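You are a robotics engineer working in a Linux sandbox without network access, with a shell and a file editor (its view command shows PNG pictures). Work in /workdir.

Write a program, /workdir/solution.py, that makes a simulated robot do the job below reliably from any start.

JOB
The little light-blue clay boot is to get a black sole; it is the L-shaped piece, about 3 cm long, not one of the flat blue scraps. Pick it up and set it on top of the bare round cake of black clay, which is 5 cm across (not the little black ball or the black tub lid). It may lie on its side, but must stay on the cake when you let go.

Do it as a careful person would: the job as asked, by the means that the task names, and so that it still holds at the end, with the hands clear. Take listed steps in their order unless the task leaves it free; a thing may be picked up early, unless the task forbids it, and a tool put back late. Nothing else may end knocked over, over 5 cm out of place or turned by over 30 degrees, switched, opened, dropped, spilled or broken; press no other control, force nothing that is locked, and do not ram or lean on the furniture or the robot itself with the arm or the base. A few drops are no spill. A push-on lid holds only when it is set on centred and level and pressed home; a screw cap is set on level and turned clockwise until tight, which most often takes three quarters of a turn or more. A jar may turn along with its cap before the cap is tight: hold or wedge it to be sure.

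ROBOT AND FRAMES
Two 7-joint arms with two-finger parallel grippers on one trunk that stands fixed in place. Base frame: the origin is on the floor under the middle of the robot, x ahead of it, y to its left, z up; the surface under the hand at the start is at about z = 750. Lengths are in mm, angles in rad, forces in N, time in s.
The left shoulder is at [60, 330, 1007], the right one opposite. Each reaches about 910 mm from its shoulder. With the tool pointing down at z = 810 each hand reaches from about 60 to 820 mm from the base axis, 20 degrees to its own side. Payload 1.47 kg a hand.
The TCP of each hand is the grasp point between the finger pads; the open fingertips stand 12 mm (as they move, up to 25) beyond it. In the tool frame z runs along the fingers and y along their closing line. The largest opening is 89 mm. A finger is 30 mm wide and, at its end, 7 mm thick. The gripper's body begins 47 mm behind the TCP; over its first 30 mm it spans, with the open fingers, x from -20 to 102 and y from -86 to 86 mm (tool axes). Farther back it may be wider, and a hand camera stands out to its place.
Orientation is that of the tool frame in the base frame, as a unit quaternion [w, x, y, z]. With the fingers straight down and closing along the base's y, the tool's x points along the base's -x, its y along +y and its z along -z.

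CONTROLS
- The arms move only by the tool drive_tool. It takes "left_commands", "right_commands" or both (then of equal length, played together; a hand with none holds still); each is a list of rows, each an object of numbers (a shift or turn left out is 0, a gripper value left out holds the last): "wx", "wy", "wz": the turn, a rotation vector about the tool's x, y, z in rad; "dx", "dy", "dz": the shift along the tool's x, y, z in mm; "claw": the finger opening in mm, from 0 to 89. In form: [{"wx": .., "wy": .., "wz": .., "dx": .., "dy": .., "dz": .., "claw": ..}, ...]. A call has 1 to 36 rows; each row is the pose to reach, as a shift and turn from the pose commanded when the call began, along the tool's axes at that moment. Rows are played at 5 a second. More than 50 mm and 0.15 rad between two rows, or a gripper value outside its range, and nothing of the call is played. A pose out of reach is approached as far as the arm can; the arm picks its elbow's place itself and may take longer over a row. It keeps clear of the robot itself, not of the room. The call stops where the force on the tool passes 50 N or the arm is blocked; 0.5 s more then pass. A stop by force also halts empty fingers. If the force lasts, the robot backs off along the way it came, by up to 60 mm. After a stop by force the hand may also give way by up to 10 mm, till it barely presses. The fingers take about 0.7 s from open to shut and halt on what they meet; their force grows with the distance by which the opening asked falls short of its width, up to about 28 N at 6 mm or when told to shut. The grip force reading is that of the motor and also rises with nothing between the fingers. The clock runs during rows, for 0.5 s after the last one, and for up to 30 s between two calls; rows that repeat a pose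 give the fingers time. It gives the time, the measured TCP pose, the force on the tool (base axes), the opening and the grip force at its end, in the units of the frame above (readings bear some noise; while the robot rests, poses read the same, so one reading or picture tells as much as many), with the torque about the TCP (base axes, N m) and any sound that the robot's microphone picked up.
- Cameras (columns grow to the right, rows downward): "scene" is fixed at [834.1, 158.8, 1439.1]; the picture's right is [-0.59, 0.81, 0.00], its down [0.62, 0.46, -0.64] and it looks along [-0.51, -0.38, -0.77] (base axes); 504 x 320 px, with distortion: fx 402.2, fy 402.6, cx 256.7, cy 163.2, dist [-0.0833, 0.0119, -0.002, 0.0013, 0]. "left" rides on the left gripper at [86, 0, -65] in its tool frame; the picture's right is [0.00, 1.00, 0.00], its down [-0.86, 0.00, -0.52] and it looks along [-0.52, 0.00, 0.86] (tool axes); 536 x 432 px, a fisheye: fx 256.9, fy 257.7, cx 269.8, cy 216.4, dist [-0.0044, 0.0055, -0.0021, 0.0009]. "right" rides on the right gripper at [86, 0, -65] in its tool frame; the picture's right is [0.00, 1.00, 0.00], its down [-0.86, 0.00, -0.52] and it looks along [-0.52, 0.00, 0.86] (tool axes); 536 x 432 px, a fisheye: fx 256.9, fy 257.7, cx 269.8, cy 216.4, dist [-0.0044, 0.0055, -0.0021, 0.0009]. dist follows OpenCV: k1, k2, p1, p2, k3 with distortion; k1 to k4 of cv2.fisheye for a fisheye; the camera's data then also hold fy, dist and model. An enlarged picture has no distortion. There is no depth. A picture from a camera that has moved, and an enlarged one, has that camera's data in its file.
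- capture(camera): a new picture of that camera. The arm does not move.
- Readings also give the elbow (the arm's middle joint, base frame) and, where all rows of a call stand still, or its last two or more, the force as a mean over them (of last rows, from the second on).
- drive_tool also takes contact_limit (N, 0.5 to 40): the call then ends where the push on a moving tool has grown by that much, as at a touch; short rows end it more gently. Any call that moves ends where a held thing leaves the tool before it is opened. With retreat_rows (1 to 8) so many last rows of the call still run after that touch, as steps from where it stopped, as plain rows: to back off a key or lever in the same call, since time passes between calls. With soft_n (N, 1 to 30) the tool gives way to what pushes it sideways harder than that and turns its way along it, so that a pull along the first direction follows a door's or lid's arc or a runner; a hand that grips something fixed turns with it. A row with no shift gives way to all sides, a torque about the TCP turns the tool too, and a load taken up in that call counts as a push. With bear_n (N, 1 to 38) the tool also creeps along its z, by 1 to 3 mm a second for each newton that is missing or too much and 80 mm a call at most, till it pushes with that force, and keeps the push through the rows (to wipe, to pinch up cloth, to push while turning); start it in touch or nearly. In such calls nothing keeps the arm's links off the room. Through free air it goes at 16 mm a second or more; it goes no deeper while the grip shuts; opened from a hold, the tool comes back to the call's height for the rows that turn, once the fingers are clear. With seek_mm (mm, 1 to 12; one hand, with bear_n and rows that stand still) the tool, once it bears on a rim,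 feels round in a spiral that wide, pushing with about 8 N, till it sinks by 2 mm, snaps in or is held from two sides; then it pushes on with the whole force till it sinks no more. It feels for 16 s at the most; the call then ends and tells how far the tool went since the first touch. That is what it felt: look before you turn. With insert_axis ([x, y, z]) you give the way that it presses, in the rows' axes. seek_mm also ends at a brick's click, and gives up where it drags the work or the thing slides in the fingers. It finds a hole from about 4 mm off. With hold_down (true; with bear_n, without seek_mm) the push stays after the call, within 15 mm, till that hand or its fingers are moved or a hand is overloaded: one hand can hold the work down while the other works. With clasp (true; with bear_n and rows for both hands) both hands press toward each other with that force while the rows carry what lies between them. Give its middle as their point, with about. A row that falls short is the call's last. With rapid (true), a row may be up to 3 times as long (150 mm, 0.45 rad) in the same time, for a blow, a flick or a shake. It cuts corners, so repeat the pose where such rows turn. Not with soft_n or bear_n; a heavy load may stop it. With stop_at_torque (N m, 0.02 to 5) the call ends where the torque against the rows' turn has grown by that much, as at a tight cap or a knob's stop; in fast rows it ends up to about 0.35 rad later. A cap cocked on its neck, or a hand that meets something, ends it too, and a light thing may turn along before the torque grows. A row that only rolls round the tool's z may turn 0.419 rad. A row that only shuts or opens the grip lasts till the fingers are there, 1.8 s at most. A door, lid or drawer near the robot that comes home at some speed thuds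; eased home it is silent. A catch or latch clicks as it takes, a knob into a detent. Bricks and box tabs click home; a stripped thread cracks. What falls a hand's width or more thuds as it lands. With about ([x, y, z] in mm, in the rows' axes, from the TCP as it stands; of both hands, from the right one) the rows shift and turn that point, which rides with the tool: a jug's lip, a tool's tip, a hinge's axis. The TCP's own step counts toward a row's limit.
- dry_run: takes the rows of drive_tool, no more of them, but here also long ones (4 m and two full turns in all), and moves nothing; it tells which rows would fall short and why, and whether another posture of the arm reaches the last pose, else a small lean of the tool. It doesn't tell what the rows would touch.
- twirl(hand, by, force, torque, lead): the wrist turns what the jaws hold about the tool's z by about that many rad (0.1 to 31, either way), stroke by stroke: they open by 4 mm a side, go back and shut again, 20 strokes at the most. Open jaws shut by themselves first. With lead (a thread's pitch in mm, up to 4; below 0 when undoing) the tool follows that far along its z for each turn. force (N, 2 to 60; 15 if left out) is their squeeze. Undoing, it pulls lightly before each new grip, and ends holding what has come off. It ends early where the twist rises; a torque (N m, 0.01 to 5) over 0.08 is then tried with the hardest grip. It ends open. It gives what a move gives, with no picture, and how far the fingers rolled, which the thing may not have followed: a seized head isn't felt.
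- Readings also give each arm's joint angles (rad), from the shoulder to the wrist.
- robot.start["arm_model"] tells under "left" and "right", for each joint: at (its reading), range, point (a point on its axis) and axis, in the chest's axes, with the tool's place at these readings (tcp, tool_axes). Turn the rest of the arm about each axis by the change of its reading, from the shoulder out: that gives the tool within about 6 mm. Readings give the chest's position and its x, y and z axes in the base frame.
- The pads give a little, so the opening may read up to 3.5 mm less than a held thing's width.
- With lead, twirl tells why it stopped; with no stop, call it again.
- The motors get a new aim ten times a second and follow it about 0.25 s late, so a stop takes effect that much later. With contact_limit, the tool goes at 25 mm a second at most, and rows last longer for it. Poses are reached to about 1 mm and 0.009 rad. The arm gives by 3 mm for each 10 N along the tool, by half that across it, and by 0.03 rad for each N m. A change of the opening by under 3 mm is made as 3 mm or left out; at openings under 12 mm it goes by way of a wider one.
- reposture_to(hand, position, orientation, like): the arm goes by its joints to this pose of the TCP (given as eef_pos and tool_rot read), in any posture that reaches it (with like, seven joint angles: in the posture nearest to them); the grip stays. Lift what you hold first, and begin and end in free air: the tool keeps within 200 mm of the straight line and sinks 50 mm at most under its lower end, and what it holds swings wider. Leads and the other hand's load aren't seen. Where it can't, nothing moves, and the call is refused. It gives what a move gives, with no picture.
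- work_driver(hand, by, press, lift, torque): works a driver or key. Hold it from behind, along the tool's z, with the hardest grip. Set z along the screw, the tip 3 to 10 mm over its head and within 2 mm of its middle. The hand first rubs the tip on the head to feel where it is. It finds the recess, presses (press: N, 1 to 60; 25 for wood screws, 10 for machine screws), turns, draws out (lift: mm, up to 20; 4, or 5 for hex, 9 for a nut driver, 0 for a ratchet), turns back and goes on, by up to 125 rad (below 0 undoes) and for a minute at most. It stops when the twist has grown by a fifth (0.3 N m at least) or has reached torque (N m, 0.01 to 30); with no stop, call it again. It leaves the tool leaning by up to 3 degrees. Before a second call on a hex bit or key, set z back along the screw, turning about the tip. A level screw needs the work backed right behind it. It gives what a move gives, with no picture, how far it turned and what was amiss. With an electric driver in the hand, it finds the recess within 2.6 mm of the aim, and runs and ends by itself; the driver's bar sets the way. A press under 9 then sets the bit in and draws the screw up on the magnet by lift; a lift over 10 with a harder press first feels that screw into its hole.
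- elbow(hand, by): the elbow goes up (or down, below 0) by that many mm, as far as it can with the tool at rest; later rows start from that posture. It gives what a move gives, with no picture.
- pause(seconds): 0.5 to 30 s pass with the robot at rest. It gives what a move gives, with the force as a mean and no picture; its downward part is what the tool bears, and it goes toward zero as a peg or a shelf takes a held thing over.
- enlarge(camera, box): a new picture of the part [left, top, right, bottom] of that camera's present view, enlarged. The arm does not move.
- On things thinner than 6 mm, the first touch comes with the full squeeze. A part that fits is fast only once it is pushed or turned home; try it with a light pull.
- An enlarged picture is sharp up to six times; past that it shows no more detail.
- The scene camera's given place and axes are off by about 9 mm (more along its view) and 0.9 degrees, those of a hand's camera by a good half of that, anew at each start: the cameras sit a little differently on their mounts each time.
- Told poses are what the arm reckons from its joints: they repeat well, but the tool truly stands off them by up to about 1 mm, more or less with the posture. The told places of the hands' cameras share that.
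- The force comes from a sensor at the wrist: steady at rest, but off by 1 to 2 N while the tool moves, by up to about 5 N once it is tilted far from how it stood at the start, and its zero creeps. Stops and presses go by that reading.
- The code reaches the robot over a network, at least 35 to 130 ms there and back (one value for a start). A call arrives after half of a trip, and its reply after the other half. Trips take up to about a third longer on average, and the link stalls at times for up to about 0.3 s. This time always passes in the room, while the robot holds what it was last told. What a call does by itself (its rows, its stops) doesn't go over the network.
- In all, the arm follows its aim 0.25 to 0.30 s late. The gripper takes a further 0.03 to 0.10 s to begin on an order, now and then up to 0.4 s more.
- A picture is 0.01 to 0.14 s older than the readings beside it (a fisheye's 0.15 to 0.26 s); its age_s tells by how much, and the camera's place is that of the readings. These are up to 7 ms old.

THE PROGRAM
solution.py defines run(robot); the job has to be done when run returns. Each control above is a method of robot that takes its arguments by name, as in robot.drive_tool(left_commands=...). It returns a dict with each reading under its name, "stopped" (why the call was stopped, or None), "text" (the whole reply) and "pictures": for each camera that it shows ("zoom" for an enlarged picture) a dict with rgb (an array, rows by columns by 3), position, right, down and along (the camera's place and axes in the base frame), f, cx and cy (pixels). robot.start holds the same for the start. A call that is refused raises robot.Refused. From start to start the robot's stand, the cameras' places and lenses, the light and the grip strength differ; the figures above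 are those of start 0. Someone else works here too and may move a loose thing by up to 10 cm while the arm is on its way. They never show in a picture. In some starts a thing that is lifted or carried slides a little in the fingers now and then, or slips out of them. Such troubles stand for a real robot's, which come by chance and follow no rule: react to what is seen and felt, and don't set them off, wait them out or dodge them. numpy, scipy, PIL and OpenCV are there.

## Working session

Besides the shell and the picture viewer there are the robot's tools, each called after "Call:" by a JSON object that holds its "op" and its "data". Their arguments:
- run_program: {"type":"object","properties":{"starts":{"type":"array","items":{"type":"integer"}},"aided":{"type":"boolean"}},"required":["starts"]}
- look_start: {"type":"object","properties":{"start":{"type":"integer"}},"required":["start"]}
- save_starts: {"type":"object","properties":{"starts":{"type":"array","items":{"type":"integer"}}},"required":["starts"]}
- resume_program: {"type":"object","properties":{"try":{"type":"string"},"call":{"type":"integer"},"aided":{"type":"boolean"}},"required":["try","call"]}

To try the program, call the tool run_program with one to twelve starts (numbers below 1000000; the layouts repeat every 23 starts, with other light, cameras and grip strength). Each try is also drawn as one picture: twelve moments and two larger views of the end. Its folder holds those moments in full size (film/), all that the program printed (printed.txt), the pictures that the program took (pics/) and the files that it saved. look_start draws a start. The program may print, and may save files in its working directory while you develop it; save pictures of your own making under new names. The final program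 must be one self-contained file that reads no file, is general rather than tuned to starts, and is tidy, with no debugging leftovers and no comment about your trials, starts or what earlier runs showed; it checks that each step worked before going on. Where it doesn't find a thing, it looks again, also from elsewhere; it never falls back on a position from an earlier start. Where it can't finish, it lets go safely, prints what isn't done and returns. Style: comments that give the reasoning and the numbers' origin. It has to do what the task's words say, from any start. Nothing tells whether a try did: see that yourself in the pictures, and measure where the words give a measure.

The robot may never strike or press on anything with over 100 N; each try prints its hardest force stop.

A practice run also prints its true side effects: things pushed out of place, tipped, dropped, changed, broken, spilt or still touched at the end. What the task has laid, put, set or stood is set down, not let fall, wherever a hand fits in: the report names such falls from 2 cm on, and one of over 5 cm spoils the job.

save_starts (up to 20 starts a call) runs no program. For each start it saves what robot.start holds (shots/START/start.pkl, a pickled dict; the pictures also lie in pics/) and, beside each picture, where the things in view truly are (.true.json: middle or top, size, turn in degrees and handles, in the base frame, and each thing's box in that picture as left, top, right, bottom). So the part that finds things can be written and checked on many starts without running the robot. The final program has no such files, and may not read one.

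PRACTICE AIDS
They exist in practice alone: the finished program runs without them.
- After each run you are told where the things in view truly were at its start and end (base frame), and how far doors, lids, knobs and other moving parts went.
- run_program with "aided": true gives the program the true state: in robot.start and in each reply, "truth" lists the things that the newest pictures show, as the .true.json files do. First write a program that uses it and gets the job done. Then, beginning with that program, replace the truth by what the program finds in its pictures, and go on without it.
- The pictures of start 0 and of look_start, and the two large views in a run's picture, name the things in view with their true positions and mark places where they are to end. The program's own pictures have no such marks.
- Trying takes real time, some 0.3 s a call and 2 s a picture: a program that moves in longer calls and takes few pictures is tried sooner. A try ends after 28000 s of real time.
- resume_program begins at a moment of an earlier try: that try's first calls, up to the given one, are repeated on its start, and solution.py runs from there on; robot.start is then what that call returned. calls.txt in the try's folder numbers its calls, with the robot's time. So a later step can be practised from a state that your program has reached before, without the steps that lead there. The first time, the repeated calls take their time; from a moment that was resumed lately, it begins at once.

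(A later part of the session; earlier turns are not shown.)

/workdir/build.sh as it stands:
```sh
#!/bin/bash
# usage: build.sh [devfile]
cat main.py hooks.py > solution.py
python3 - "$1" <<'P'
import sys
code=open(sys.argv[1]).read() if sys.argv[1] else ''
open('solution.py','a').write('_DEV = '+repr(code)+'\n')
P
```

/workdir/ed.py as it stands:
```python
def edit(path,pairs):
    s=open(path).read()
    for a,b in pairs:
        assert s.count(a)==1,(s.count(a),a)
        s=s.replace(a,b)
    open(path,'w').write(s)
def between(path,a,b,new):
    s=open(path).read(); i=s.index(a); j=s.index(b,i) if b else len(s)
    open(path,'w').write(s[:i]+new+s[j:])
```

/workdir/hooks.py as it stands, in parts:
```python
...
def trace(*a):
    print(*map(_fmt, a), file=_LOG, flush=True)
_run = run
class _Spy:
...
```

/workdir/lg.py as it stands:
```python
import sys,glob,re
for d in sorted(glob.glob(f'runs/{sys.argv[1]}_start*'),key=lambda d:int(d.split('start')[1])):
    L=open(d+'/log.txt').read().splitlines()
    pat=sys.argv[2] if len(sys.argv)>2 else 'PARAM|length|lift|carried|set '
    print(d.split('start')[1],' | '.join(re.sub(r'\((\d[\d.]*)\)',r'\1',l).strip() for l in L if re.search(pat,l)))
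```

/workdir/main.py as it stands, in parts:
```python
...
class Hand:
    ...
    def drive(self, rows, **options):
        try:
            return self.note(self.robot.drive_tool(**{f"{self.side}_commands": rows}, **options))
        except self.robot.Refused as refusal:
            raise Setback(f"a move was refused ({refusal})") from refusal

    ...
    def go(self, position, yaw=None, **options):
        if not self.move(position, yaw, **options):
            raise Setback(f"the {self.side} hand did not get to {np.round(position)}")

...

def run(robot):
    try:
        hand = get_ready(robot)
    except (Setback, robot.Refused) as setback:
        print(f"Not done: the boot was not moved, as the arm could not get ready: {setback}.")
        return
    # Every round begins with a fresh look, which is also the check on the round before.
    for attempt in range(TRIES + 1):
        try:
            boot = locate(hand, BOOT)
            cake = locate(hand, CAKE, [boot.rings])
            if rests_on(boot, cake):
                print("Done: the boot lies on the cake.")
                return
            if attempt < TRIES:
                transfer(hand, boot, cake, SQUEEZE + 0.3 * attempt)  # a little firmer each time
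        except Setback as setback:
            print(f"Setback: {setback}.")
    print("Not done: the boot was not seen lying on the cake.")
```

Call:
{"op": "run_program", "data": {"starts": [30,31,32], "aided": true}}

```text
start 30: the program ran to its end; ended at 76 s after 49 calls; force stops 0; side effects: none; picture: runs/018_start30/film.png
truly, at the start (base frame, mm): smooth clay boot middle [663.0, -239.0, 783.0]; black clay lump middle [530.0, -210.0, 764.0]; blue clay ball middle [515.0, -15.0, 769.0]; white work tile middle [545.0, 10.0, 753.0], turned -88.0 degrees; pink clay ball middle [580.0, 45.0, 768.0]; black clay ball middle [588.0, -25.0, 765.0]; green modelling tool middle [533.0, -378.0, 756.0], turned 37.0 degrees; pointed clay offcut middle [535.0, -279.0, 755.0]; clear clay roller middle [545.0, 113.0, 762.0], turned -89.0 degrees; lamp head middle [702.0, -440.0, 1115.0], turned to 15.0 degrees (shut 0.0, open 30.0); steel detail rod middle [594.0, -420.0, 756.0], turned 36.0 degrees; big clay offcut middle [602.0, -377.0, 755.0]; blue clay tub lid middle [695.0, -15.0, 792.0], turned -98.0 degrees; grey craft mat middle [615.0, -349.0, 751.0], turned -90.0 degrees; clear rolling paddle middle [515.0, 195.0, 767.0], turned -94.0 degrees; white clay tub lid middle [700.0, 90.0, 792.0], turned -90.0 degrees
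truly, at the end (base frame, mm): smooth clay boot middle [527.0, -211.0, 780.0]; black clay lump middle [530.0, -210.0, 764.0]; pink clay bead middle [720.0, -207.0, 837.0], turned -108.0 degrees; beige clay bead middle [735.0, -162.0, 837.0], turned -108.0 degrees; pointed clay offcut middle [535.0, -279.0, 755.0]; pink bead stick middle [721.0, -207.0, 796.0], turned -108.0 degrees; black clay ball middle [588.0, -25.0, 765.0]; beige bead stick middle [736.0, -161.0, 796.0], turned -108.0 degrees; blue clay ball middle [515.0, -15.0, 769.0]; oval clay offcut middle [648.0, -286.0, 755.0]; wooden drying board middle [718.0, -194.0, 765.0], turned -108.0 degrees; blue clay tub lid middle [695.0, -15.0, 792.0], turned -98.0 degrees; clay trimming middle [505.0, -344.0, 754.0], turned -90.0 degrees; white work tile middle [545.0, 10.0, 753.0], turned -88.0 degrees; clay trimming middle [624.0, -342.0, 754.0], turned -90.0 degrees; clay trimming middle [652.0, -332.0, 754.0], turned -90.0 degrees
truly, parts that move: lamp head turns from 0 (shut) to 30 (open) degrees: 15 at the start, 15 to 15 on the way, 15 at the end; kitchen scale tare button slides from 0 (shut) to 2 (open) mm: -0 at the start, -0 to -0 on the way, -0 at the end
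Done: the boot lies on the cake.

start 31: the program ran to its end; ended at 67 s after 50 calls; force stops 0; side effects: none; picture: runs/018_start31/film.png
truly, at the start (base frame, mm): smooth clay boot middle [663.0, -189.0, 783.0]; black clay lump middle [530.0, -160.0, 764.0]; green modelling tool middle [533.0, -328.0, 756.0], turned 37.0 degrees; lamp head middle [702.0, -390.0, 1115.0], turned to 15.0 degrees (shut 0.0, open 30.0); blue clay ball middle [515.0, 35.0, 769.0]; steel detail rod middle [594.0, -370.0, 756.0], turned 36.0 degrees; pointed clay offcut middle [535.0, -229.0, 755.0]; big clay offcut middle [602.0, -327.0, 755.0]; white work tile middle [545.0, 60.0, 753.0], turned -88.0 degrees; tablet next key middle [607.0, -568.0, 852.0], slid to -0.0 (shut 0.0, open 1.0); tablet back key middle [595.0, -556.0, 827.0], slid to -0.0 (shut 0.0, open 1.0); tablet power key middle [577.0, -537.0, 787.0], slid to -0.0 (shut 0.0, open 1.0); pink clay ball middle [580.0, 95.0, 768.0]; grey craft mat middle [615.0, -299.0, 751.0], turned -90.0 degrees; black clay ball middle [588.0, 25.0, 765.0]; clear clay roller middle [545.0, 163.0, 762.0], turned -89.0 degrees
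truly, at the end (base frame, mm): smooth clay boot middle [528.0, -161.0, 781.0]; black clay lump middle [529.0, -160.0, 764.0]; pink clay bead middle [720.0, -157.0, 837.0], turned -108.0 degrees; pointed clay offcut middle [535.0, -229.0, 755.0]; beige clay bead middle [735.0, -111.0, 837.0], turned -108.0 degrees; oval clay offcut middle [648.0, -236.0, 755.0]; pink bead stick middle [721.0, -157.0, 796.0], turned -108.0 degrees; clay trimming middle [505.0, -294.0, 754.0], turned -90.0 degrees; clay trimming middle [624.0, -291.0, 754.0], turned -90.0 degrees; grey craft mat middle [615.0, -299.0, 751.0], turned -90.0 degrees; clay trimming middle [601.0, -309.0, 753.0], turned -90.0 degrees; beige bead stick middle [736.0, -111.0, 796.0], turned -108.0 degrees; wooden drying board middle [718.0, -144.0, 765.0], turned -108.0 degrees; green modelling tool middle [533.0, -328.0, 756.0], turned 37.0 degrees; big clay offcut middle [602.0, -327.0, 755.0]; black clay ball middle [588.0, 25.0, 765.0]
truly, parts that move: lamp head turns from 0 (shut) to 30 (open) degrees: 15 at the start, 15 to 15 on the way, 15 at the end; tablet next key slides from 0 (shut) to 1 (open) mm: -0 at the start, -0 to -0 on the way, -0 at the end; tablet back key slides from 0 (shut) to 1 (open) mm: -0 at the start, -0 to -0 on the way, -0 at the end; tablet power key slides from 0 (shut) to 1 (open) mm: -0 at the start, -0 to -0 on the way, -0 at the end
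Done: the boot lies on the cake.

start 32: the program ran to its end; ended at 72 s after 50 calls; force stops 0; side effects: none; picture: runs/018_start32/film.png
truly, at the start (base frame, mm): smooth clay boot middle [663.0, -139.0, 783.0]; black clay lump middle [530.0, -110.0, 764.0]; blue clay ball middle [515.0, 85.0, 769.0]; white work tile middle [545.0, 110.0, 753.0], turned -88.0 degrees; pink clay ball middle [580.0, 145.0, 768.0]; clear clay roller middle [545.0, 213.0, 762.0], turned -89.0 degrees; black clay ball middle [588.0, 75.0, 765.0]; clear rolling paddle middle [515.0, 295.0, 767.0], turned -94.0 degrees; blue clay tub lid middle [695.0, 85.0, 792.0], turned -98.0 degrees; white clay tub lid middle [700.0, 190.0, 792.0], turned -90.0 degrees; blue clay tub middle [695.0, 85.0, 772.0], turned -98.0 degrees; lamp head middle [702.0, -340.0, 1115.0], turned to 15.0 degrees (shut 0.0, open 30.0); kitchen scale tare button middle [622.0, 311.0, 769.0], slid to -0.0 (shut 0.0, open 2.0); white clay tub middle [700.0, 190.0, 772.0], turned -90.0 degrees; offcut tub lid middle [510.0, 405.0, 792.0], turned -82.0 degrees; green modelling tool middle [533.0, -278.0, 756.0], turned 37.0 degrees
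truly, at the end (base frame, mm): smooth clay boot middle [528.0, -112.0, 780.0]; black clay lump middle [530.0, -110.0, 764.0]; pointed clay offcut middle [535.0, -179.0, 755.0]; pink clay bead middle [720.0, -107.0, 837.0], turned -108.0 degrees; clay trimming middle [505.0, -244.0, 754.0], turned -90.0 degrees; oval clay offcut middle [648.0, -186.0, 755.0]; clay trimming middle [600.0, -259.0, 753.0], turned -90.0 degrees; clay trimming middle [624.0, -242.0, 754.0], turned -90.0 degrees; green modelling tool middle [533.0, -278.0, 756.0], turned 37.0 degrees; grey craft mat middle [615.0, -249.0, 751.0], turned -90.0 degrees; big clay offcut middle [602.0, -277.0, 755.0]; pink bead stick middle [721.0, -107.0, 796.0], turned -108.0 degrees; beige clay bead middle [735.0, -62.0, 837.0], turned -108.0 degrees; steel detail rod middle [594.0, -320.0, 756.0], turned 36.0 degrees; wooden drying board middle [718.0, -94.0, 765.0], turned -108.0 degrees; beige bead stick middle [736.0, -61.0, 796.0], turned -108.0 degrees
truly, parts that move: lamp head turns from 0 (shut) to 30 (open) degrees: 15 at the start, 15 to 15 on the way, 15 at the end; kitchen scale tare button slides from 0 (shut) to 2 (open) mm: -0 at the start, -0 to -0 on the way, -0 at the end
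Done: the boot lies on the cake.
```

```bash
cd /workdir && python3 lg.py 018 'spot|stereo|length|closed|lift|carried|set ' | tr '|' '\n' | cut -c1-150
```

```text
30 spot boot [0.87, 0.85, 0.84, 0.66] [0.92] 
 stereo boot [662.3, -234.0, 785.5, 158.0, 3.2, 92.5] m=0.887 bot=779.8 err=[-0.7, 5.0, 2.5] 
 spot cake [0.87, 0.63] [0.95] 
 stereo cake [530.4, -208.6, 764.4, 0.0, 0.0, 0.0] m=0.951 bot=753.4 err=[0.4, 1.4, 0.4] 
 length 24.72 0.19 67.83 
 closed 22.40 22.92 
 lift 22.40 [(0.29, 0.13), (0.72, 0.27)] 
 carried [0.73] 
 set True 773.29 
 spot boot [0.77, 0.72] [0.74, 0.91] 
 stereo boot [527.0, -204.3, 781.9, 159.4, 7.9, 92.7] m=0.895 bot=776.7 err=[-0.0, 6.7, 1.9] 
 spot cake [0.83] [0.92] 
 stereo cake [530.8, -209.2, 762.5, 0.0, 0.0, 0.0] m=0.828 bot=751.5 err=[0.8, 0.8, -1.5]
31 spot boot [0.9, 0.83, 0.81, 0.66] [0.92] 
 stereo boot [662.6, -184.0, 781.0, 158.9, 3.5, 93.1] m=0.944 bot=775.2 err=[-0.4, 5.0, -2.0] 
 spot cake [0.89, 0.84, 0.79, 0.7, 0.68, 0.62] [0.96] 
 stereo cake [529.4, -160.9, 764.3, 0.0, 0.0, 0.0] m=0.968 bot=753.3 err=[-0.6, -0.9, 0.3] 
 length 24.60 0.01 66.74 
 closed 23.20 22.80 
 lift 23.20 [(0.31, 0.13), (0.8, 0.25)] 
 carried [0.81] 
 set True 772.19 
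 spot boot [0.83, 0.71, 0.6] [0.79, 0.89, 0.72] 
 stereo boot [525.5, -156.0, 778.9, 163.6, 7.9, 96.0] m=0.869 bot=773.2 err=[-2.5, 5.0, -2.1] 
 spot cake [0.81, 0.69, 0.67] [0.93] 
 stereo cake [529.4, -159.9, 760.5, 0.0, 0.0, 0.0] m=0.934 bot=749.5 err=[0.4, 0.1, -3.5]
32 spot boot [0.83, 0.83, 0.8, 0.66] [0.77, 0.92] 
 stereo boot [662.7, -131.7, 784.6, 158.6, 3.4, 93.0] m=0.944 bot=778.8 err=[-0.3, 7.3, 1.6] 
 spot cake [0.9, 0.77, 0.76] [0.96] 
 stereo cake [530.4, -109.3, 766.4, 0.0, 0.0, 0.0] m=0.969 bot=755.4 err=[0.4, 0.7, 2.4] 
 length 24.80 -0.51 68.24 
 closed 23.20 23.00 
 lift 23.20 [(0.32, 0.13), (0.78, 0.26)] 
 carried [0.79] 
 set True 772.49 
 spot boot [0.83, 0.7] [0.79, 0.89] 
 stereo boot [527.9, -105.7, 781.6, 160.9, -0.5, 95.4] m=0.926 bot=774.7 err=[-0.1, 6.3, 1.6] 
 spot cake [0.79, 0.73, 0.73, 0.67] [0.94] 
 stereo cake [530.9, -108.7, 764.1, 0.0, 0.0, 0.0] m=0.900 bot=753.1 err=[0.9, 1.3, 0.1]
```

View /workdir/runs/018_start32/film.png

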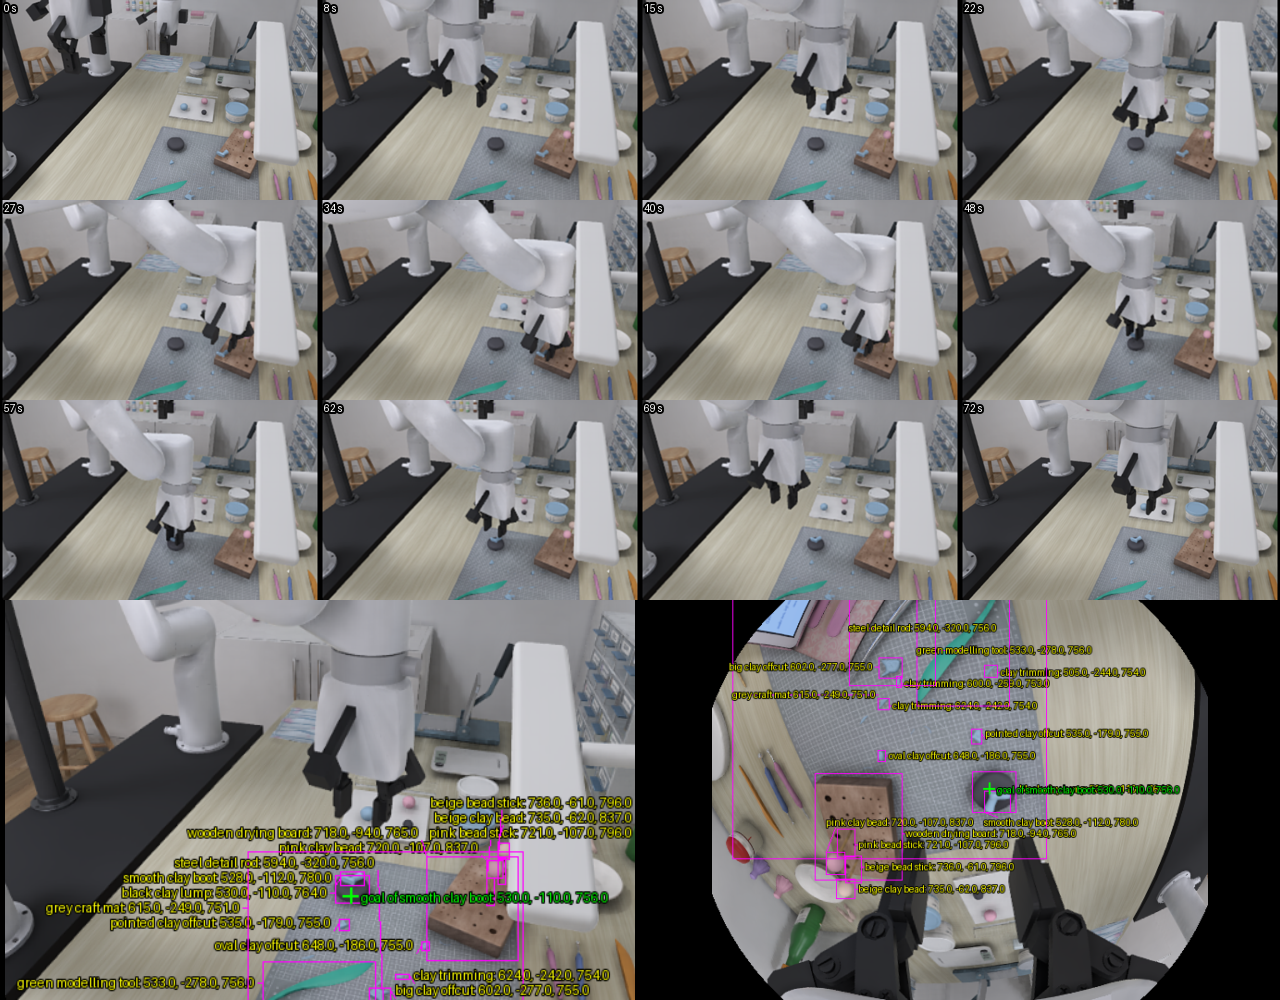

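```bash
cd /workdir && cat dev_a.py; cat > dev_drop.py <<'E'
import os
G = globals()
def take(name):
    for k in range(1000):
        try:
            os.mkdir(f'/tmp/{name}_{k}'); return k
        except FileExistsError: pass
G['take'] = take
G['K'] = take('drop1')
G['_carry'] = carry
def carry_dev(hand, held, cake):
    G = globals(); G['carry'] = _carry
    d = [28, 38, 50, 88, 98, 110][K % 6]
    way = np.r_[(cake.centre - hand.tcp)[:2], 0]; way /= np.linalg.norm(way)
    trace('PARAM drop at', d)
    hand.go(hand.tcp + way * d, step=12)
    o = hand.opening
    hand.drive([{'claw': o + 6}] * 2 + [{'claw': o}] * 2)
    return _carry(hand, held, cake)
G['carry'] = carry_dev
E
./build.sh dev_drop.py
```

```text
import numpy as np
k=int(robot.start['left_eef_pos'][2]*10+robot.start['right_eef_pos'][0]*10)
globals()['GRIP_TURN']=[-5,0,6][k%3]
globals()['SQUEEZE']=[1.2,1.7][k//3%2]
trace('PARAM',GRIP_TURN,SQUEEZE)
```

Call:
{"op": "run_program", "data": {"starts": [33,34,35,36,37,38], "aided": true}}

```text
start 33: the program crashed; ended at 0 s after 0 calls; force stops 0; side effects: none; picture: runs/019_start33/film.png
truly, at the start (base frame, mm): smooth clay boot middle [663.0, -239.0, 783.0]; black clay lump middle [530.0, -210.0, 764.0]; blue clay ball middle [515.0, -15.0, 769.0]; black clay ball middle [588.0, -25.0, 765.0]; pink clay ball middle [580.0, 45.0, 768.0]; white work tile middle [545.0, 10.0, 753.0], turned -88.0 degrees; blue clay tub lid middle [695.0, -15.0, 792.0], turned -98.0 degrees; clear clay roller middle [545.0, 113.0, 762.0], turned -89.0 degrees; blue clay tub middle [695.0, -15.0, 772.0], turned -98.0 degrees; white clay tub lid middle [700.0, 90.0, 792.0], turned -90.0 degrees; white clay tub middle [700.0, 90.0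, 772.0], turned -90.0 degrees; lamp head middle [702.0, -440.0, 1115.0], turned to 15.0 degrees (shut 0.0, open 30.0); beige clay bead middle [736.0, -162.0, 837.0], turned -108.0 degrees; clear rolling paddle middle [515.0, 195.0, 767.0], turned -94.0 degrees; tablet next key middle [607.0, -618.0, 852.0], slid to -0.0 (shut 0.0, open 1.0); pink clay bead middle [720.0, -208.0, 837.0], turned -108.0 degrees
truly, at the end (base frame, mm): smooth clay boot middle [663.0, -239.0, 783.0]; black clay lump middle [530.0, -210.0, 764.0]; blue clay ball middle [515.0, -15.0, 769.0]; black clay ball middle [588.0, -25.0, 765.0]; pink clay ball middle [580.0, 45.0, 768.0]; white work tile middle [545.0, 10.0, 753.0], turned -88.0 degrees; blue clay tub lid middle [695.0, -15.0, 792.0], turned -98.0 degrees; clear clay roller middle [545.0, 113.0, 762.0], turned -89.0 degrees; blue clay tub middle [695.0, -15.0, 772.0], turned -98.0 degrees; white clay tub lid middle [700.0, 90.0, 792.0], turned -90.0 degrees; white clay tub middle [700.0, 90.0, 772.0], turned -90.0 degrees; lamp head middle [702.0, -440.0, 1115.0], turned to 15.0 degrees (shut 0.0, open 30.0); beige clay bead middle [736.0, -162.0, 837.0], turned -108.0 degrees; clear rolling paddle middle [515.0, 195.0, 767.0], turned -94.0 degrees; tablet next key middle [607.0, -618.0, 852.0], slid to -0.0 (shut 0.0, open 1.0); pink clay bead middle [720.0, -208.0, 837.0], turned -108.0 degrees
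truly, parts that move: lamp head turns from 0 (shut) to 30 (open) degrees: 15 at the start, 15 to 15 on the way, 15 at the end; tablet next key slides from 0 (shut) to 1 (open) mm: -0 at the start, -0 to -0 on the way, -0 at the end
Traceback (most recent call last):
  File "solution.py", line 686, in run
    exec(_DEV, globals(), dict(robot=robot))
    ~~~~^^^^^^^^^^^^^^^^^^^^^^^^^^^^^^^^^^^^
  File "<string>", line 9, in <module>
  File "<string>", line 6, in take
NameError: name 'os' is not defined. Did you forget to import 'os'?

start 34: the program crashed; ended at 0 s after 0 calls; force stops 0; side effects: none; picture: runs/019_start34/film.png
truly, at the start (base frame, mm): smooth clay boot middle [663.0, -189.0, 783.0]; black clay lump middle [530.0, -160.0, 764.0]; tablet next key middle [607.0, -568.0, 852.0], slid to -0.0 (shut 0.0, open 1.0); tablet back key middle [595.0, -556.0, 827.0], slid to -0.0 (shut 0.0, open 1.0); tablet power key middle [577.0, -537.0, 787.0], slid to -0.0 (shut 0.0, open 1.0); white tablet middle [658.0, -494.0, 818.0], turned -136.0 degrees; tablet holder middle [661.0, -497.0, 817.0], turned to 0.1 degrees (shut 0.0, open -45.0); lamp head middle [702.0, -390.0, 1115.0], turned to 15.0 degrees (shut 0.0, open 30.0); steel detail rod middle [594.0, -370.0, 756.0], turned 36.0 degrees; bead bowl middle [490.0, -590.0, 767.0], turned -90.0 degrees; green modelling tool middle [533.0, -328.0, 756.0], turned 37.0 degrees; pink tablet case middle [627.0, -462.0, 756.0], turned -136.0 degrees; tablet case stand middle [674.0, -511.0, 794.0], turned to 0.0 degrees (shut 0.0, open -40.0); big clay offcut middle [602.0, -327.0, 755.0]; grey craft mat middle [615.0, -299.0, 751.0], turned -90.0 degrees; blue clay ball middle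 [515.0, 35.0, 769.0]
truly, at the end (base frame, mm): smooth clay boot middle [663.0, -189.0, 783.0]; black clay lump middle [530.0, -160.0, 764.0]; tablet next key middle [607.0, -568.0, 852.0], slid to -0.0 (shut 0.0, open 1.0); tablet back key middle [595.0, -556.0, 827.0], slid to -0.0 (shut 0.0, open 1.0); tablet power key middle [577.0, -537.0, 787.0], slid to -0.0 (shut 0.0, open 1.0); white tablet middle [658.0, -494.0, 818.0], turned -136.0 degrees; tablet holder middle [661.0, -497.0, 817.0], turned to 0.1 degrees (shut 0.0, open -45.0); lamp head middle [702.0, -390.0, 1115.0], turned to 15.0 degrees (shut 0.0, open 30.0); steel detail rod middle [594.0, -370.0, 756.0], turned 36.0 degrees; bead bowl middle [490.0, -590.0, 767.0], turned -90.0 degrees; green modelling tool middle [533.0, -328.0, 756.0], turned 37.0 degrees; pink tablet case middle [627.0, -462.0, 756.0], turned -136.0 degrees; tablet case stand middle [674.0, -511.0, 794.0], turned to 0.0 degrees (shut 0.0, open -40.0); big clay offcut middle [602.0, -327.0, 755.0]; grey craft mat middle [615.0, -299.0, 751.0], turned -90.0 degrees; blue clay ball middle [515.0, 35.0, 769.0]
truly, parts that move: tablet next key slides from 0 (shut) to 1 (open) mm: -0 at the start, -0 to -0 on the way, -0 at the end; tablet back key slides from 0 (shut) to 1 (open) mm: -0 at the start, -0 to -0 on the way, -0 at the end; tablet power key slides from 0 (shut) to 1 (open) mm: -0 at the start, -0 to -0 on the way, -0 at the end; tablet holder turns from 0 (shut) to -45 (open) degrees: 0.1 at the start, 0.1 to 0.1 on the way, 0.1 at the end; lamp head turns from 0 (shut) to 30 (open) degrees: 15 at the start, 15 to 15 on the way, 15 at the end; tablet case stand turns from 0 (shut) to -40 (open) degrees: 0 at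 the start, 0 to 0 on the way, 0 at the end
Traceback (most recent call last):
  File "solution.py", line 686, in run
    exec(_DEV, globals(), dict(robot=robot))
    ~~~~^^^^^^^^^^^^^^^^^^^^^^^^^^^^^^^^^^^^
  File "<string>", line 9, in <module>
  File "<string>", line 6, in take
NameError: name 'os' is not defined. Did you forget to import 'os'?

start 35: the program crashed; ended at 0 s after 0 calls; force stops 0; side effects: none; picture: runs/019_start35/film.png
truly, at the start (base frame, mm): smooth clay boot middle [663.0, -239.0, 783.0]; black clay lump middle [530.0, -210.0, 764.0]; blue clay ball middle [515.0, -15.0, 769.0]; white work tile middle [545.0, 10.0, 753.0], turned -88.0 degrees; pink clay ball middle [580.0, 45.0, 768.0]; black clay ball middle [588.0, -25.0, 765.0]; clear clay roller middle [545.0, 113.0, 762.0], turned -89.0 degrees; lamp head middle [702.0, -440.0, 1115.0], turned to 15.0 degrees (shut 0.0, open 30.0); tablet next key middle [607.0, -618.0, 852.0], slid to -0.0 (shut 0.0, open 1.0); clear rolling paddle middle [515.0, 195.0, 767.0], turned -94.0 degrees; blue clay tub lid middle [695.0, -15.0, 792.0], turned -98.0 degrees; tablet back key middle [595.0, -606.0, 827.0], slid to -0.0 (shut 0.0, open 1.0); white clay tub lid middle [700.0, 90.0, 792.0], turned -90.0 degrees; blue clay tub middle [695.0, -15.0, 772.0], turned -98.0 degrees; tablet power key middle [577.0, -587.0, 787.0], slid to -0.0 (shut 0.0, open 1.0); white tablet middle [658.0, -544.0, 818.0], turned -136.0 degrees
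truly, at the end (base frame, mm): smooth clay boot middle [663.0, -239.0, 783.0]; black clay lump middle [530.0, -210.0, 764.0]; blue clay ball middle [515.0, -15.0, 769.0]; white work tile middle [545.0, 10.0, 753.0], turned -88.0 degrees; pink clay ball middle [580.0, 45.0, 768.0]; black clay ball middle [588.0, -25.0, 765.0]; clear clay roller middle [545.0, 113.0, 762.0], turned -89.0 degrees; lamp head middle [702.0, -440.0, 1115.0], turned to 15.0 degrees (shut 0.0, open 30.0); tablet next key middle [607.0, -618.0, 852.0], slid to -0.0 (shut 0.0, open 1.0); clear rolling paddle middle [515.0, 195.0, 767.0], turned -94.0 degrees; blue clay tub lid middle [695.0, -15.0, 792.0], turned -98.0 degrees; tablet back key middle [595.0, -606.0, 827.0], slid to -0.0 (shut 0.0, open 1.0); white clay tub lid middle [700.0, 90.0, 792.0], turned -90.0 degrees; blue clay tub middle [695.0, -15.0, 772.0], turned -98.0 degrees; tablet power key middle [577.0, -587.0, 787.0], slid to -0.0 (shut 0.0, open 1.0); white tablet middle [658.0, -544.0, 818.0], turned -136.0 degrees
truly, parts that move: lamp head turns from 0 (shut) to 30 (open) degrees: 15 at the start, 15 to 15 on the way, 15 at the end; tablet next key slides from 0 (shut) to 1 (open) mm: -0 at the start, -0 to -0 on the way, -0 at the end; tablet back key slides from 0 (shut) to 1 (open) mm: -0 at the start, -0 to -0 on the way, -0 at the end; tablet power key slides from 0 (shut) to 1 (open) mm: -0 at the start, -0 to -0 on the way, -0 at the end
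Traceback (most recent call last):
  File "solution.py", line 686, in run
    exec(_DEV, globals(), dict(robot=robot))
    ~~~~^^^^^^^^^^^^^^^^^^^^^^^^^^^^^^^^^^^^
  File "<string>", line 9, in <module>
  File "<string>", line 6, in take
NameError: name 'os' is not defined. Did you forget to import 'os'?

start 36: the program crashed; ended at 0 s after 0 calls; force stops 0; side effects: none; picture: runs/019_start36/film.png
truly, at the start (base frame, mm): smooth clay boot middle [663.0, -189.0, 783.0]; black clay lump middle [530.0, -160.0, 764.0]; blue clay ball middle [515.0, 35.0, 769.0]; white work tile middle [545.0, 60.0, 753.0], turned -88.0 degrees; pink clay ball middle [580.0, 95.0, 768.0]; black clay ball middle [588.0, 25.0, 765.0]; clear clay roller middle [545.0, 163.0, 762.0], turned -89.0 degrees; lamp head middle [702.0, -390.0, 1115.0], turned to 15.0 degrees (shut 0.0, open 30.0); clear rolling paddle middle [515.0, 245.0, 767.0], turned -94.0 degrees; blue clay tub lid middle [695.0, 35.0, 792.0], turned -98.0 degrees; white clay tub lid middle [700.0, 140.0, 792.0], turned -90.0 degrees; blue clay tub middle [695.0, 35.0, 772.0], turned -98.0 degrees; tablet next key middle [607.0, -568.0, 852.0], slid to -0.0 (shut 0.0, open 1.0); green modelling tool middle [533.0, -328.0, 756.0], turned 37.0 degrees; white clay tub middle [700.0, 140.0, 772.0], turned -90.0 degrees; tablet back key middle [595.0, -556.0, 827.0], slid to -0.0 (shut 0.0, open 1.0)
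truly, at the end (base frame, mm): smooth clay boot middle [663.0, -189.0, 783.0]; black clay lump middle [530.0, -160.0, 764.0]; blue clay ball middle [515.0, 35.0, 769.0]; white work tile middle [545.0, 60.0, 753.0], turned -88.0 degrees; pink clay ball middle [580.0, 95.0, 768.0]; black clay ball middle [588.0, 25.0, 765.0]; clear clay roller middle [545.0, 163.0, 762.0], turned -89.0 degrees; lamp head middle [702.0, -390.0, 1115.0], turned to 15.0 degrees (shut 0.0, open 30.0); clear rolling paddle middle [515.0, 245.0, 767.0], turned -94.0 degrees; blue clay tub lid middle [695.0, 35.0, 792.0], turned -98.0 degrees; white clay tub lid middle [700.0, 140.0, 792.0], turned -90.0 degrees; blue clay tub middle [695.0, 35.0, 772.0], turned -98.0 degrees; tablet next key middle [607.0, -568.0, 852.0], slid to -0.0 (shut 0.0, open 1.0); green modelling tool middle [533.0, -328.0, 756.0], turned 37.0 degrees; white clay tub middle [700.0, 140.0, 772.0], turned -90.0 degrees; tablet back key middle [595.0, -556.0, 827.0], slid to -0.0 (shut 0.0, open 1.0)
truly, parts that move: lamp head turns from 0 (shut) to 30 (open) degrees: 15 at the start, 15 to 15 on the way, 15 at the end; tablet next key slides from 0 (shut) to 1 (open) mm: -0 at the start, -0 to -0 on the way, -0 at the end; tablet back key slides from 0 (shut) to 1 (open) mm: -0 at the start, -0 to -0 on the way, -0 at the end
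Traceback (most recent call last):
  File "solution.py", line 686, in run
    exec(_DEV, globals(), dict(robot=robot))
    ~~~~^^^^^^^^^^^^^^^^^^^^^^^^^^^^^^^^^^^^
  File "<string>", line 9, in <module>
  File "<string>", line 6, in take
NameError: name 'os' is not defined. Did you forget to import 'os'?

start 37: the program crashed; ended at 0 s after 0 calls; force stops 0; side effects: none; picture: runs/019_start37/film.png
truly, at the start (base frame, mm): smooth clay boot middle [663.0, -239.0, 783.0]; black clay lump middle [530.0, -210.0, 764.0]; blue clay ball middle [515.0, -15.0, 769.0]; clear clay roller middle [545.0, 113.0, 762.0], turned -89.0 degrees; pink clay ball middle [580.0, 45.0, 768.0]; white work tile middle [545.0, 10.0, 753.0], turned -88.0 degrees; black clay ball middle [588.0, -25.0, 765.0]; lamp head middle [702.0, -440.0, 1115.0], turned to 15.0 degrees (shut 0.0, open 30.0); clear rolling paddle middle [515.0, 195.0, 767.0], turned -94.0 degrees; green modelling tool middle [533.0, -378.0, 756.0], turned 37.0 degrees; tablet next key middle [607.0, -618.0, 852.0], slid to -0.0 (shut 0.0, open 1.0); tablet back key middle [595.0, -606.0, 827.0], slid to -0.0 (shut 0.0, open 1.0); steel detail rod middle [594.0, -420.0, 756.0], turned 36.0 degrees; tablet power key middle [577.0, -587.0, 787.0], slid to -0.0 (shut 0.0, open 1.0); white tablet middle [658.0, -544.0, 818.0], turned -136.0 degrees; tablet holder middle [661.0, -547.0, 817.0], turned to 0.1 degrees (shut 0.0, open -45.0)
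truly, at the end (base frame, mm): smooth clay boot middle [663.0, -239.0, 783.0]; black clay lump middle [530.0, -210.0, 764.0]; blue clay ball middle [515.0, -15.0, 769.0]; clear clay roller middle [545.0, 113.0, 762.0], turned -89.0 degrees; pink clay ball middle [580.0, 45.0, 768.0]; white work tile middle [545.0, 10.0, 753.0], turned -88.0 degrees; black clay ball middle [588.0, -25.0, 765.0]; lamp head middle [702.0, -440.0, 1115.0], turned to 15.0 degrees (shut 0.0, open 30.0); clear rolling paddle middle [515.0, 195.0, 767.0], turned -94.0 degrees; green modelling tool middle [533.0, -378.0, 756.0], turned 37.0 degrees; tablet next key middle [607.0, -618.0, 852.0], slid to -0.0 (shut 0.0, open 1.0); tablet back key middle [595.0, -606.0, 827.0], slid to -0.0 (shut 0.0, open 1.0); steel detail rod middle [594.0, -420.0, 756.0], turned 36.0 degrees; tablet power key middle [577.0, -587.0, 787.0], slid to -0.0 (shut 0.0, open 1.0); white tablet middle [658.0, -544.0, 818.0], turned -136.0 degrees; tablet holder middle [661.0, -547.0, 817.0], turned to 0.1 degrees (shut 0.0, open -45.0)
truly, parts that move: lamp head turns from 0 (shut) to 30 (open) degrees: 15 at the start, 15 to 15 on the way, 15 at the end; tablet next key slides from 0 (shut) to 1 (open) mm: -0 at the start, -0 to -0 on the way, -0 at the end; tablet back key slides from 0 (shut) to 1 (open) mm: -0 at the start, -0 to -0 on the way, -0 at the end; tablet power key slides from 0 (shut) to 1 (open) mm: -0 at the start, -0 to -0 on the way, -0 at the end; tablet holder turns from 0 (shut) to -45 (open) degrees: 0.1 at the start, 0.1 to 0.1 on the way, 0.1 at the end
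Traceback (most recent call last):
  File "solution.py", line 686, in run
    exec(_DEV, globals(), dict(robot=robot))
    ~~~~^^^^^^^^^^^^^^^^^^^^^^^^^^^^^^^^^^^^
  File "<string>", line 9, in <module>
  File "<string>", line 6, in take
NameError: name 'os' is not defined. Did you forget to import 'os'?

start 38: the program crashed; ended at 0 s after 0 calls; force stops 0; side effects: none; picture: runs/019_start38/film.png
truly, at the start (base frame, mm): smooth clay boot middle [663.0, -189.0, 783.0]; black clay lump middle [530.0, -160.0, 764.0]; blue clay ball middle [515.0, 35.0, 769.0]; white work tile middle [545.0, 60.0, 753.0], turned -88.0 degrees; pink clay ball middle [580.0, 95.0, 768.0]; black clay ball middle [588.0, 25.0, 765.0]; clear clay roller middle [545.0, 163.0, 762.0], turned -89.0 degrees; lamp head middle [702.0, -390.0, 1115.0], turned to 15.0 degrees (shut 0.0, open 30.0); green modelling tool middle [533.0, -328.0, 756.0], turned 37.0 degrees; pointed clay offcut middle [535.0, -229.0, 755.0]; blue clay tub lid middle [695.0, 35.0, 792.0], turned -98.0 degrees; steel detail rod middle [594.0, -370.0, 756.0], turned 36.0 degrees; clear rolling paddle middle [515.0, 245.0, 767.0], turned -94.0 degrees; big clay offcut middle [602.0, -327.0, 755.0]; blue clay tub middle [695.0, 35.0, 772.0], turned -98.0 degrees; grey craft mat middle [615.0, -299.0, 751.0], turned -90.0 degrees
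truly, at the end (base frame, mm): smooth clay boot middle [663.0, -189.0, 783.0]; black clay lump middle [530.0, -160.0, 764.0]; blue clay ball middle [515.0, 35.0, 769.0]; white work tile middle [545.0, 60.0, 753.0], turned -88.0 degrees; pink clay ball middle [580.0, 95.0, 768.0]; black clay ball middle [588.0, 25.0, 765.0]; clear clay roller middle [545.0, 163.0, 762.0], turned -89.0 degrees; lamp head middle [702.0, -390.0, 1115.0], turned to 15.0 degrees (shut 0.0, open 30.0); green modelling tool middle [533.0, -328.0, 756.0], turned 37.0 degrees; pointed clay offcut middle [535.0, -229.0, 755.0]; blue clay tub lid middle [695.0, 35.0, 792.0], turned -98.0 degrees; steel detail rod middle [594.0, -370.0, 756.0], turned 36.0 degrees; clear rolling paddle middle [515.0, 245.0, 767.0], turned -94.0 degrees; big clay offcut middle [602.0, -327.0, 755.0]; blue clay tub middle [695.0, 35.0, 772.0], turned -98.0 degrees; grey craft mat middle [615.0, -299.0, 751.0], turned -90.0 degrees
truly, parts that move: lamp head turns from 0 (shut) to 30 (open) degrees: 15 at the start, 15 to 15 on the way, 15 at the end
Traceback (most recent call last):
  File "solution.py", line 686, in run
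    exec(_DEV, globals(), dict(robot=robot))
    ~~~~^^^^^^^^^^^^^^^^^^^^^^^^^^^^^^^^^^^^
  File "<string>", line 9, in <module>
  File "<string>", line 6, in take
NameError: name 'os' is not defined. Did you forget to import 'os'?
```

```bash
cd /workdir && python3 - <<'E'
from ed import edit
edit('hooks.py',[("""def run(robot):
    exec(_DEV, globals(), dict(robot=robot))
    _run(_Spy(robot))
""","""def run(robot):
    _run(_Spy(robot))
import os
def take(name):
    for k in range(1000):
        try:
            os.mkdir(f'/tmp/{name}_{k}'); return k
        except FileExistsError: pass
""")])
E
cat > build.sh <<'E'
#!/bin/bash
# usage: build.sh [devfile]   (devfile is appended as module code)
cat main.py hooks.py $1 > solution.py
(cd /tmp && python3 -c "import runpy; runpy.run_path('/workdir/solution.py')") && rm -rf /tmp/dev_[0-9]* && echo built
E
cat > dev_drop.py <<'E'
K = take('dev')
_carry = carry
def carry(hand, held, cake):
    globals()['carry'] = _carry
    d = [28, 50, 98, 38, 88, 110][K % 6]
    way = np.r_[(cake.centre - hand.tcp)[:2], 0]; way /= np.linalg.norm(way)
    trace('PARAM drop at', d)
    hand.go(hand.tcp + way * d, step=12)
    o = hand.opening
    hand.drive([{'claw': o + 6}] * 2 + [{'claw': o}] * 2)
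    return _carry(hand, held, cake)
E
./build.sh dev_drop.py
```

```text
built
```

Call:
{"op": "run_program", "data": {"starts": [33,34,35], "aided": true}}

```text
start 33: the program ran to its end; ended at 134 s after 90 calls; force stops 0; side effects: none; picture: runs/020_start33/film.png
truly, at the start (base frame, mm): smooth clay boot middle [663.0, -239.0, 783.0]; black clay lump middle [530.0, -210.0, 764.0]; blue clay ball middle [515.0, -15.0, 769.0]; black clay ball middle [588.0, -25.0, 765.0]; pink clay ball middle [580.0, 45.0, 768.0]; white work tile middle [545.0, 10.0, 753.0], turned -88.0 degrees; blue clay tub lid middle [695.0, -15.0, 792.0], turned -98.0 degrees; clear clay roller middle [545.0, 113.0, 762.0], turned -89.0 degrees; blue clay tub middle [695.0, -15.0, 772.0], turned -98.0 degrees; white clay tub lid middle [700.0, 90.0, 792.0], turned -90.0 degrees; white clay tub middle [700.0, 90.0, 772.0], turned -90.0 degrees; lamp head middle [702.0, -440.0, 1115.0], turned to 15.0 degrees (shut 0.0, open 30.0); beige clay bead middle [736.0, -162.0, 837.0], turned -108.0 degrees; clear rolling paddle middle [515.0, 195.0, 767.0], turned -94.0 degrees; tablet next key middle [607.0, -618.0, 852.0], slid to -0.0 (shut 0.0, open 1.0); pink clay bead middle [720.0, -208.0, 837.0], turned -108.0 degrees
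truly, at the end (base frame, mm): smooth clay boot middle [528.0, -213.0, 780.0]; black clay lump middle [530.0, -210.0, 764.0]; pink clay bead middle [720.0, -206.0, 837.0], turned -108.0 degrees; beige clay bead middle [735.0, -161.0, 837.0], turned -108.0 degrees; pointed clay offcut middle [535.0, -279.0, 755.0]; pink bead stick middle [721.0, -207.0, 796.0], turned -108.0 degrees; black clay ball middle [588.0, -25.0, 765.0]; blue clay ball middle [515.0, -15.0, 769.0]; beige bead stick middle [736.0, -161.0, 796.0], turned -108.0 degrees; oval clay offcut middle [648.0, -286.0, 755.0]; wooden drying board middle [718.0, -194.0, 765.0], turned -108.0 degrees; blue clay tub lid middle [695.0, -15.0, 792.0], turned -98.0 degrees; clay trimming middle [505.0, -344.0, 754.0], turned -90.0 degrees; white work tile middle [545.0, 10.0, 753.0], turned -88.0 degrees; clay trimming middle [624.0, -341.0, 754.0], turned -90.0 degrees; clay trimming middle [502.0, -355.0, 753.0], turned -90.0 degrees
truly, parts that move: lamp head turns from 0 (shut) to 30 (open) degrees: 15 at the start, 15 to 15 on the way, 15 at the end; tablet next key slides from 0 (shut) to 1 (open) mm: -0 at the start, -0 to -0 on the way, -0 at the end; tablet back key slides from 0 (shut) to 1 (open) mm: -0 at the start, -0 to -0 on the way, -0 at the end; tablet power key slides from 0 (shut) to 1 (open) mm: -0 at the start, -0 to -0 on the way, -0 at the end; tablet holder turns from 0 (shut) to -45 (open) degrees: 0.1 at the start, 0.1 to 0.1 on the way, 0.1 at the end
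Setback: the boot slipped out of the fingers.
Done: the boot lies on the cake.

start 34: the program ran to its end; ended at 411 s after 211 calls; force stops 0; side effects: none; picture: runs/020_start34/film.png
truly, at the start (base frame, mm): smooth clay boot middle [663.0, -189.0, 783.0]; black clay lump middle [530.0, -160.0, 764.0]; tablet next key middle [607.0, -568.0, 852.0], slid to -0.0 (shut 0.0, open 1.0); tablet back key middle [595.0, -556.0, 827.0], slid to -0.0 (shut 0.0, open 1.0); tablet power key middle [577.0, -537.0, 787.0], slid to -0.0 (shut 0.0, open 1.0); white tablet middle [658.0, -494.0, 818.0], turned -136.0 degrees; tablet holder middle [661.0, -497.0, 817.0], turned to 0.1 degrees (shut 0.0, open -45.0); lamp head middle [702.0, -390.0, 1115.0], turned to 15.0 degrees (shut 0.0, open 30.0); steel detail rod middle [594.0, -370.0, 756.0], turned 36.0 degrees; bead bowl middle [490.0, -590.0, 767.0], turned -90.0 degrees; green modelling tool middle [533.0, -328.0, 756.0], turned 37.0 degrees; pink tablet case middle [627.0, -462.0, 756.0], turned -136.0 degrees; tablet case stand middle [674.0, -511.0, 794.0], turned to 0.0 degrees (shut 0.0, open -40.0); big clay offcut middle [602.0, -327.0, 755.0]; grey craft mat middle [615.0, -299.0, 751.0], turned -90.0 degrees; blue clay ball middle [515.0, 35.0, 769.0]
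truly, at the end (base frame, mm): smooth clay boot middle [640.0, -186.0, 758.0]; black clay lump middle [530.0, -160.0, 764.0]; pointed clay offcut middle [535.0, -229.0, 755.0]; pink clay bead middle [719.0, -156.0, 837.0], turned -108.0 degrees; beige clay bead middle [734.0, -112.0, 837.0], turned -108.0 degrees; oval clay offcut middle [648.0, -236.0, 755.0]; pink bead stick middle [721.0, -157.0, 796.0], turned -108.0 degrees; clay trimming middle [505.0, -294.0, 754.0], turned -90.0 degrees; clay trimming middle [624.0, -292.0, 754.0], turned -90.0 degrees; grey craft mat middle [615.0, -299.0, 751.0], turned -90.0 degrees; clay trimming middle [600.0, -309.0, 753.0], turned -90.0 degrees; beige bead stick middle [736.0, -111.0, 796.0], turned -108.0 degrees; green modelling tool middle [533.0, -328.0, 756.0], turned 37.0 degrees; wooden drying board middle [718.0, -144.0, 765.0], turned -108.0 degrees; big clay offcut middle [602.0, -327.0, 755.0]; black clay ball middle [588.0, 25.0, 765.0]
truly, parts that move: tablet next key slides from 0 (shut) to 1 (open) mm: -0 at the start, -0 to -0 on the way, -0 at the end; tablet back key slides from 0 (shut) to 1 (open) mm: -0 at the start, -0 to -0 on the way, -0 at the end; tablet power key slides from 0 (shut) to 1 (open) mm: -0 at the start, -0 to -0 on the way, -0 at the end; tablet holder turns from 0 (shut) to -45 (open) degrees: 0.1 at the start, 0.1 to 0.1 on the way, 0.1 at the end; lamp head turns from 0 (shut) to 30 (open) degrees: 15 at the start, 15 to 15 on the way, 15 at the end; tablet case stand turns from 0 (shut) to -40 (open) degrees: 0 at the start, 0 to 0 on the way, 0 at the end
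Setback: the boot slipped out of the fingers.
Setback: there was no room for the fingers beside the boot.
Setback: there was no room for the fingers beside the boot.
Setback: there was no room for the fingers beside the boot.
Setback: there was no room for the fingers beside the boot.
Setback: there was no room for the fingers beside the boot.
Not done: the boot was not seen lying on the cake.

start 35: the program ran to its end; ended at 124 s after 95 calls; force stops 0; side effects: none; picture: runs/020_start35/film.png
truly, at the start (base frame, mm): smooth clay boot middle [663.0, -239.0, 783.0]; black clay lump middle [530.0, -210.0, 764.0]; blue clay ball middle [515.0, -15.0, 769.0]; white work tile middle [545.0, 10.0, 753.0], turned -88.0 degrees; pink clay ball middle [580.0, 45.0, 768.0]; black clay ball middle [588.0, -25.0, 765.0]; clear clay roller middle [545.0, 113.0, 762.0], turned -89.0 degrees; lamp head middle [702.0, -440.0, 1115.0], turned to 15.0 degrees (shut 0.0, open 30.0); tablet next key middle [607.0, -618.0, 852.0], slid to -0.0 (shut 0.0, open 1.0); clear rolling paddle middle [515.0, 195.0, 767.0], turned -94.0 degrees; blue clay tub lid middle [695.0, -15.0, 792.0], turned -98.0 degrees; tablet back key middle [595.0, -606.0, 827.0], slid to -0.0 (shut 0.0, open 1.0); white clay tub lid middle [700.0, 90.0, 792.0], turned -90.0 degrees; blue clay tub middle [695.0, -15.0, 772.0], turned -98.0 degrees; tablet power key middle [577.0, -587.0, 787.0], slid to -0.0 (shut 0.0, open 1.0); white tablet middle [658.0, -544.0, 818.0], turned -136.0 degrees
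truly, at the end (base frame, mm): smooth clay boot middle [529.0, -222.0, 780.0]; black clay lump middle [530.0, -210.0, 764.0]; pink clay bead middle [720.0, -207.0, 837.0], turned -108.0 degrees; beige clay bead middle [735.0, -162.0, 837.0], turned -108.0 degrees; pointed clay offcut middle [535.0, -279.0, 755.0]; pink bead stick middle [721.0, -207.0, 796.0], turned -108.0 degrees; clay trimming middle [538.0, -292.0, 753.0], turned -90.0 degrees; black clay ball middle [588.0, -25.0, 765.0]; beige bead stick middle [736.0, -161.0, 796.0], turned -108.0 degrees; blue clay ball middle [515.0, -15.0, 769.0]; oval clay offcut middle [648.0, -286.0, 755.0]; wooden drying board middle [717.0, -194.0, 765.0], turned -108.0 degrees; clay trimming middle [672.0, -272.0, 753.0], turned -90.0 degrees; blue clay tub lid middle [695.0, -15.0, 792.0], turned -98.0 degrees; clay trimming middle [505.0, -344.0, 754.0], turned -90.0 degrees; white work tile middle [545.0, 10.0, 753.0], turned -88.0 degrees
truly, parts that move: lamp head turns from 0 (shut) to 30 (open) degrees: 15 at the start, 15 to 15 on the way, 15 at the end; tablet next key slides from 0 (shut) to 1 (open) mm: -0 at the start, -0 to -0 on the way, -0 at the end; tablet back key slides from 0 (shut) to 1 (open) mm: -0 at the start, -0 to -0 on the way, -0 at the end; tablet power key slides from 0 (shut) to 1 (open) mm: -0 at the start, -0 to -0 on the way, -0 at the end; tablet holder turns from 0 (shut) to -45 (open) degrees: 0.1 at the start, 0.1 to 0.1 on the way, 0.1 at the end
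Setback: the boot slipped out of the fingers.
Done: the boot lies on the cake.
```

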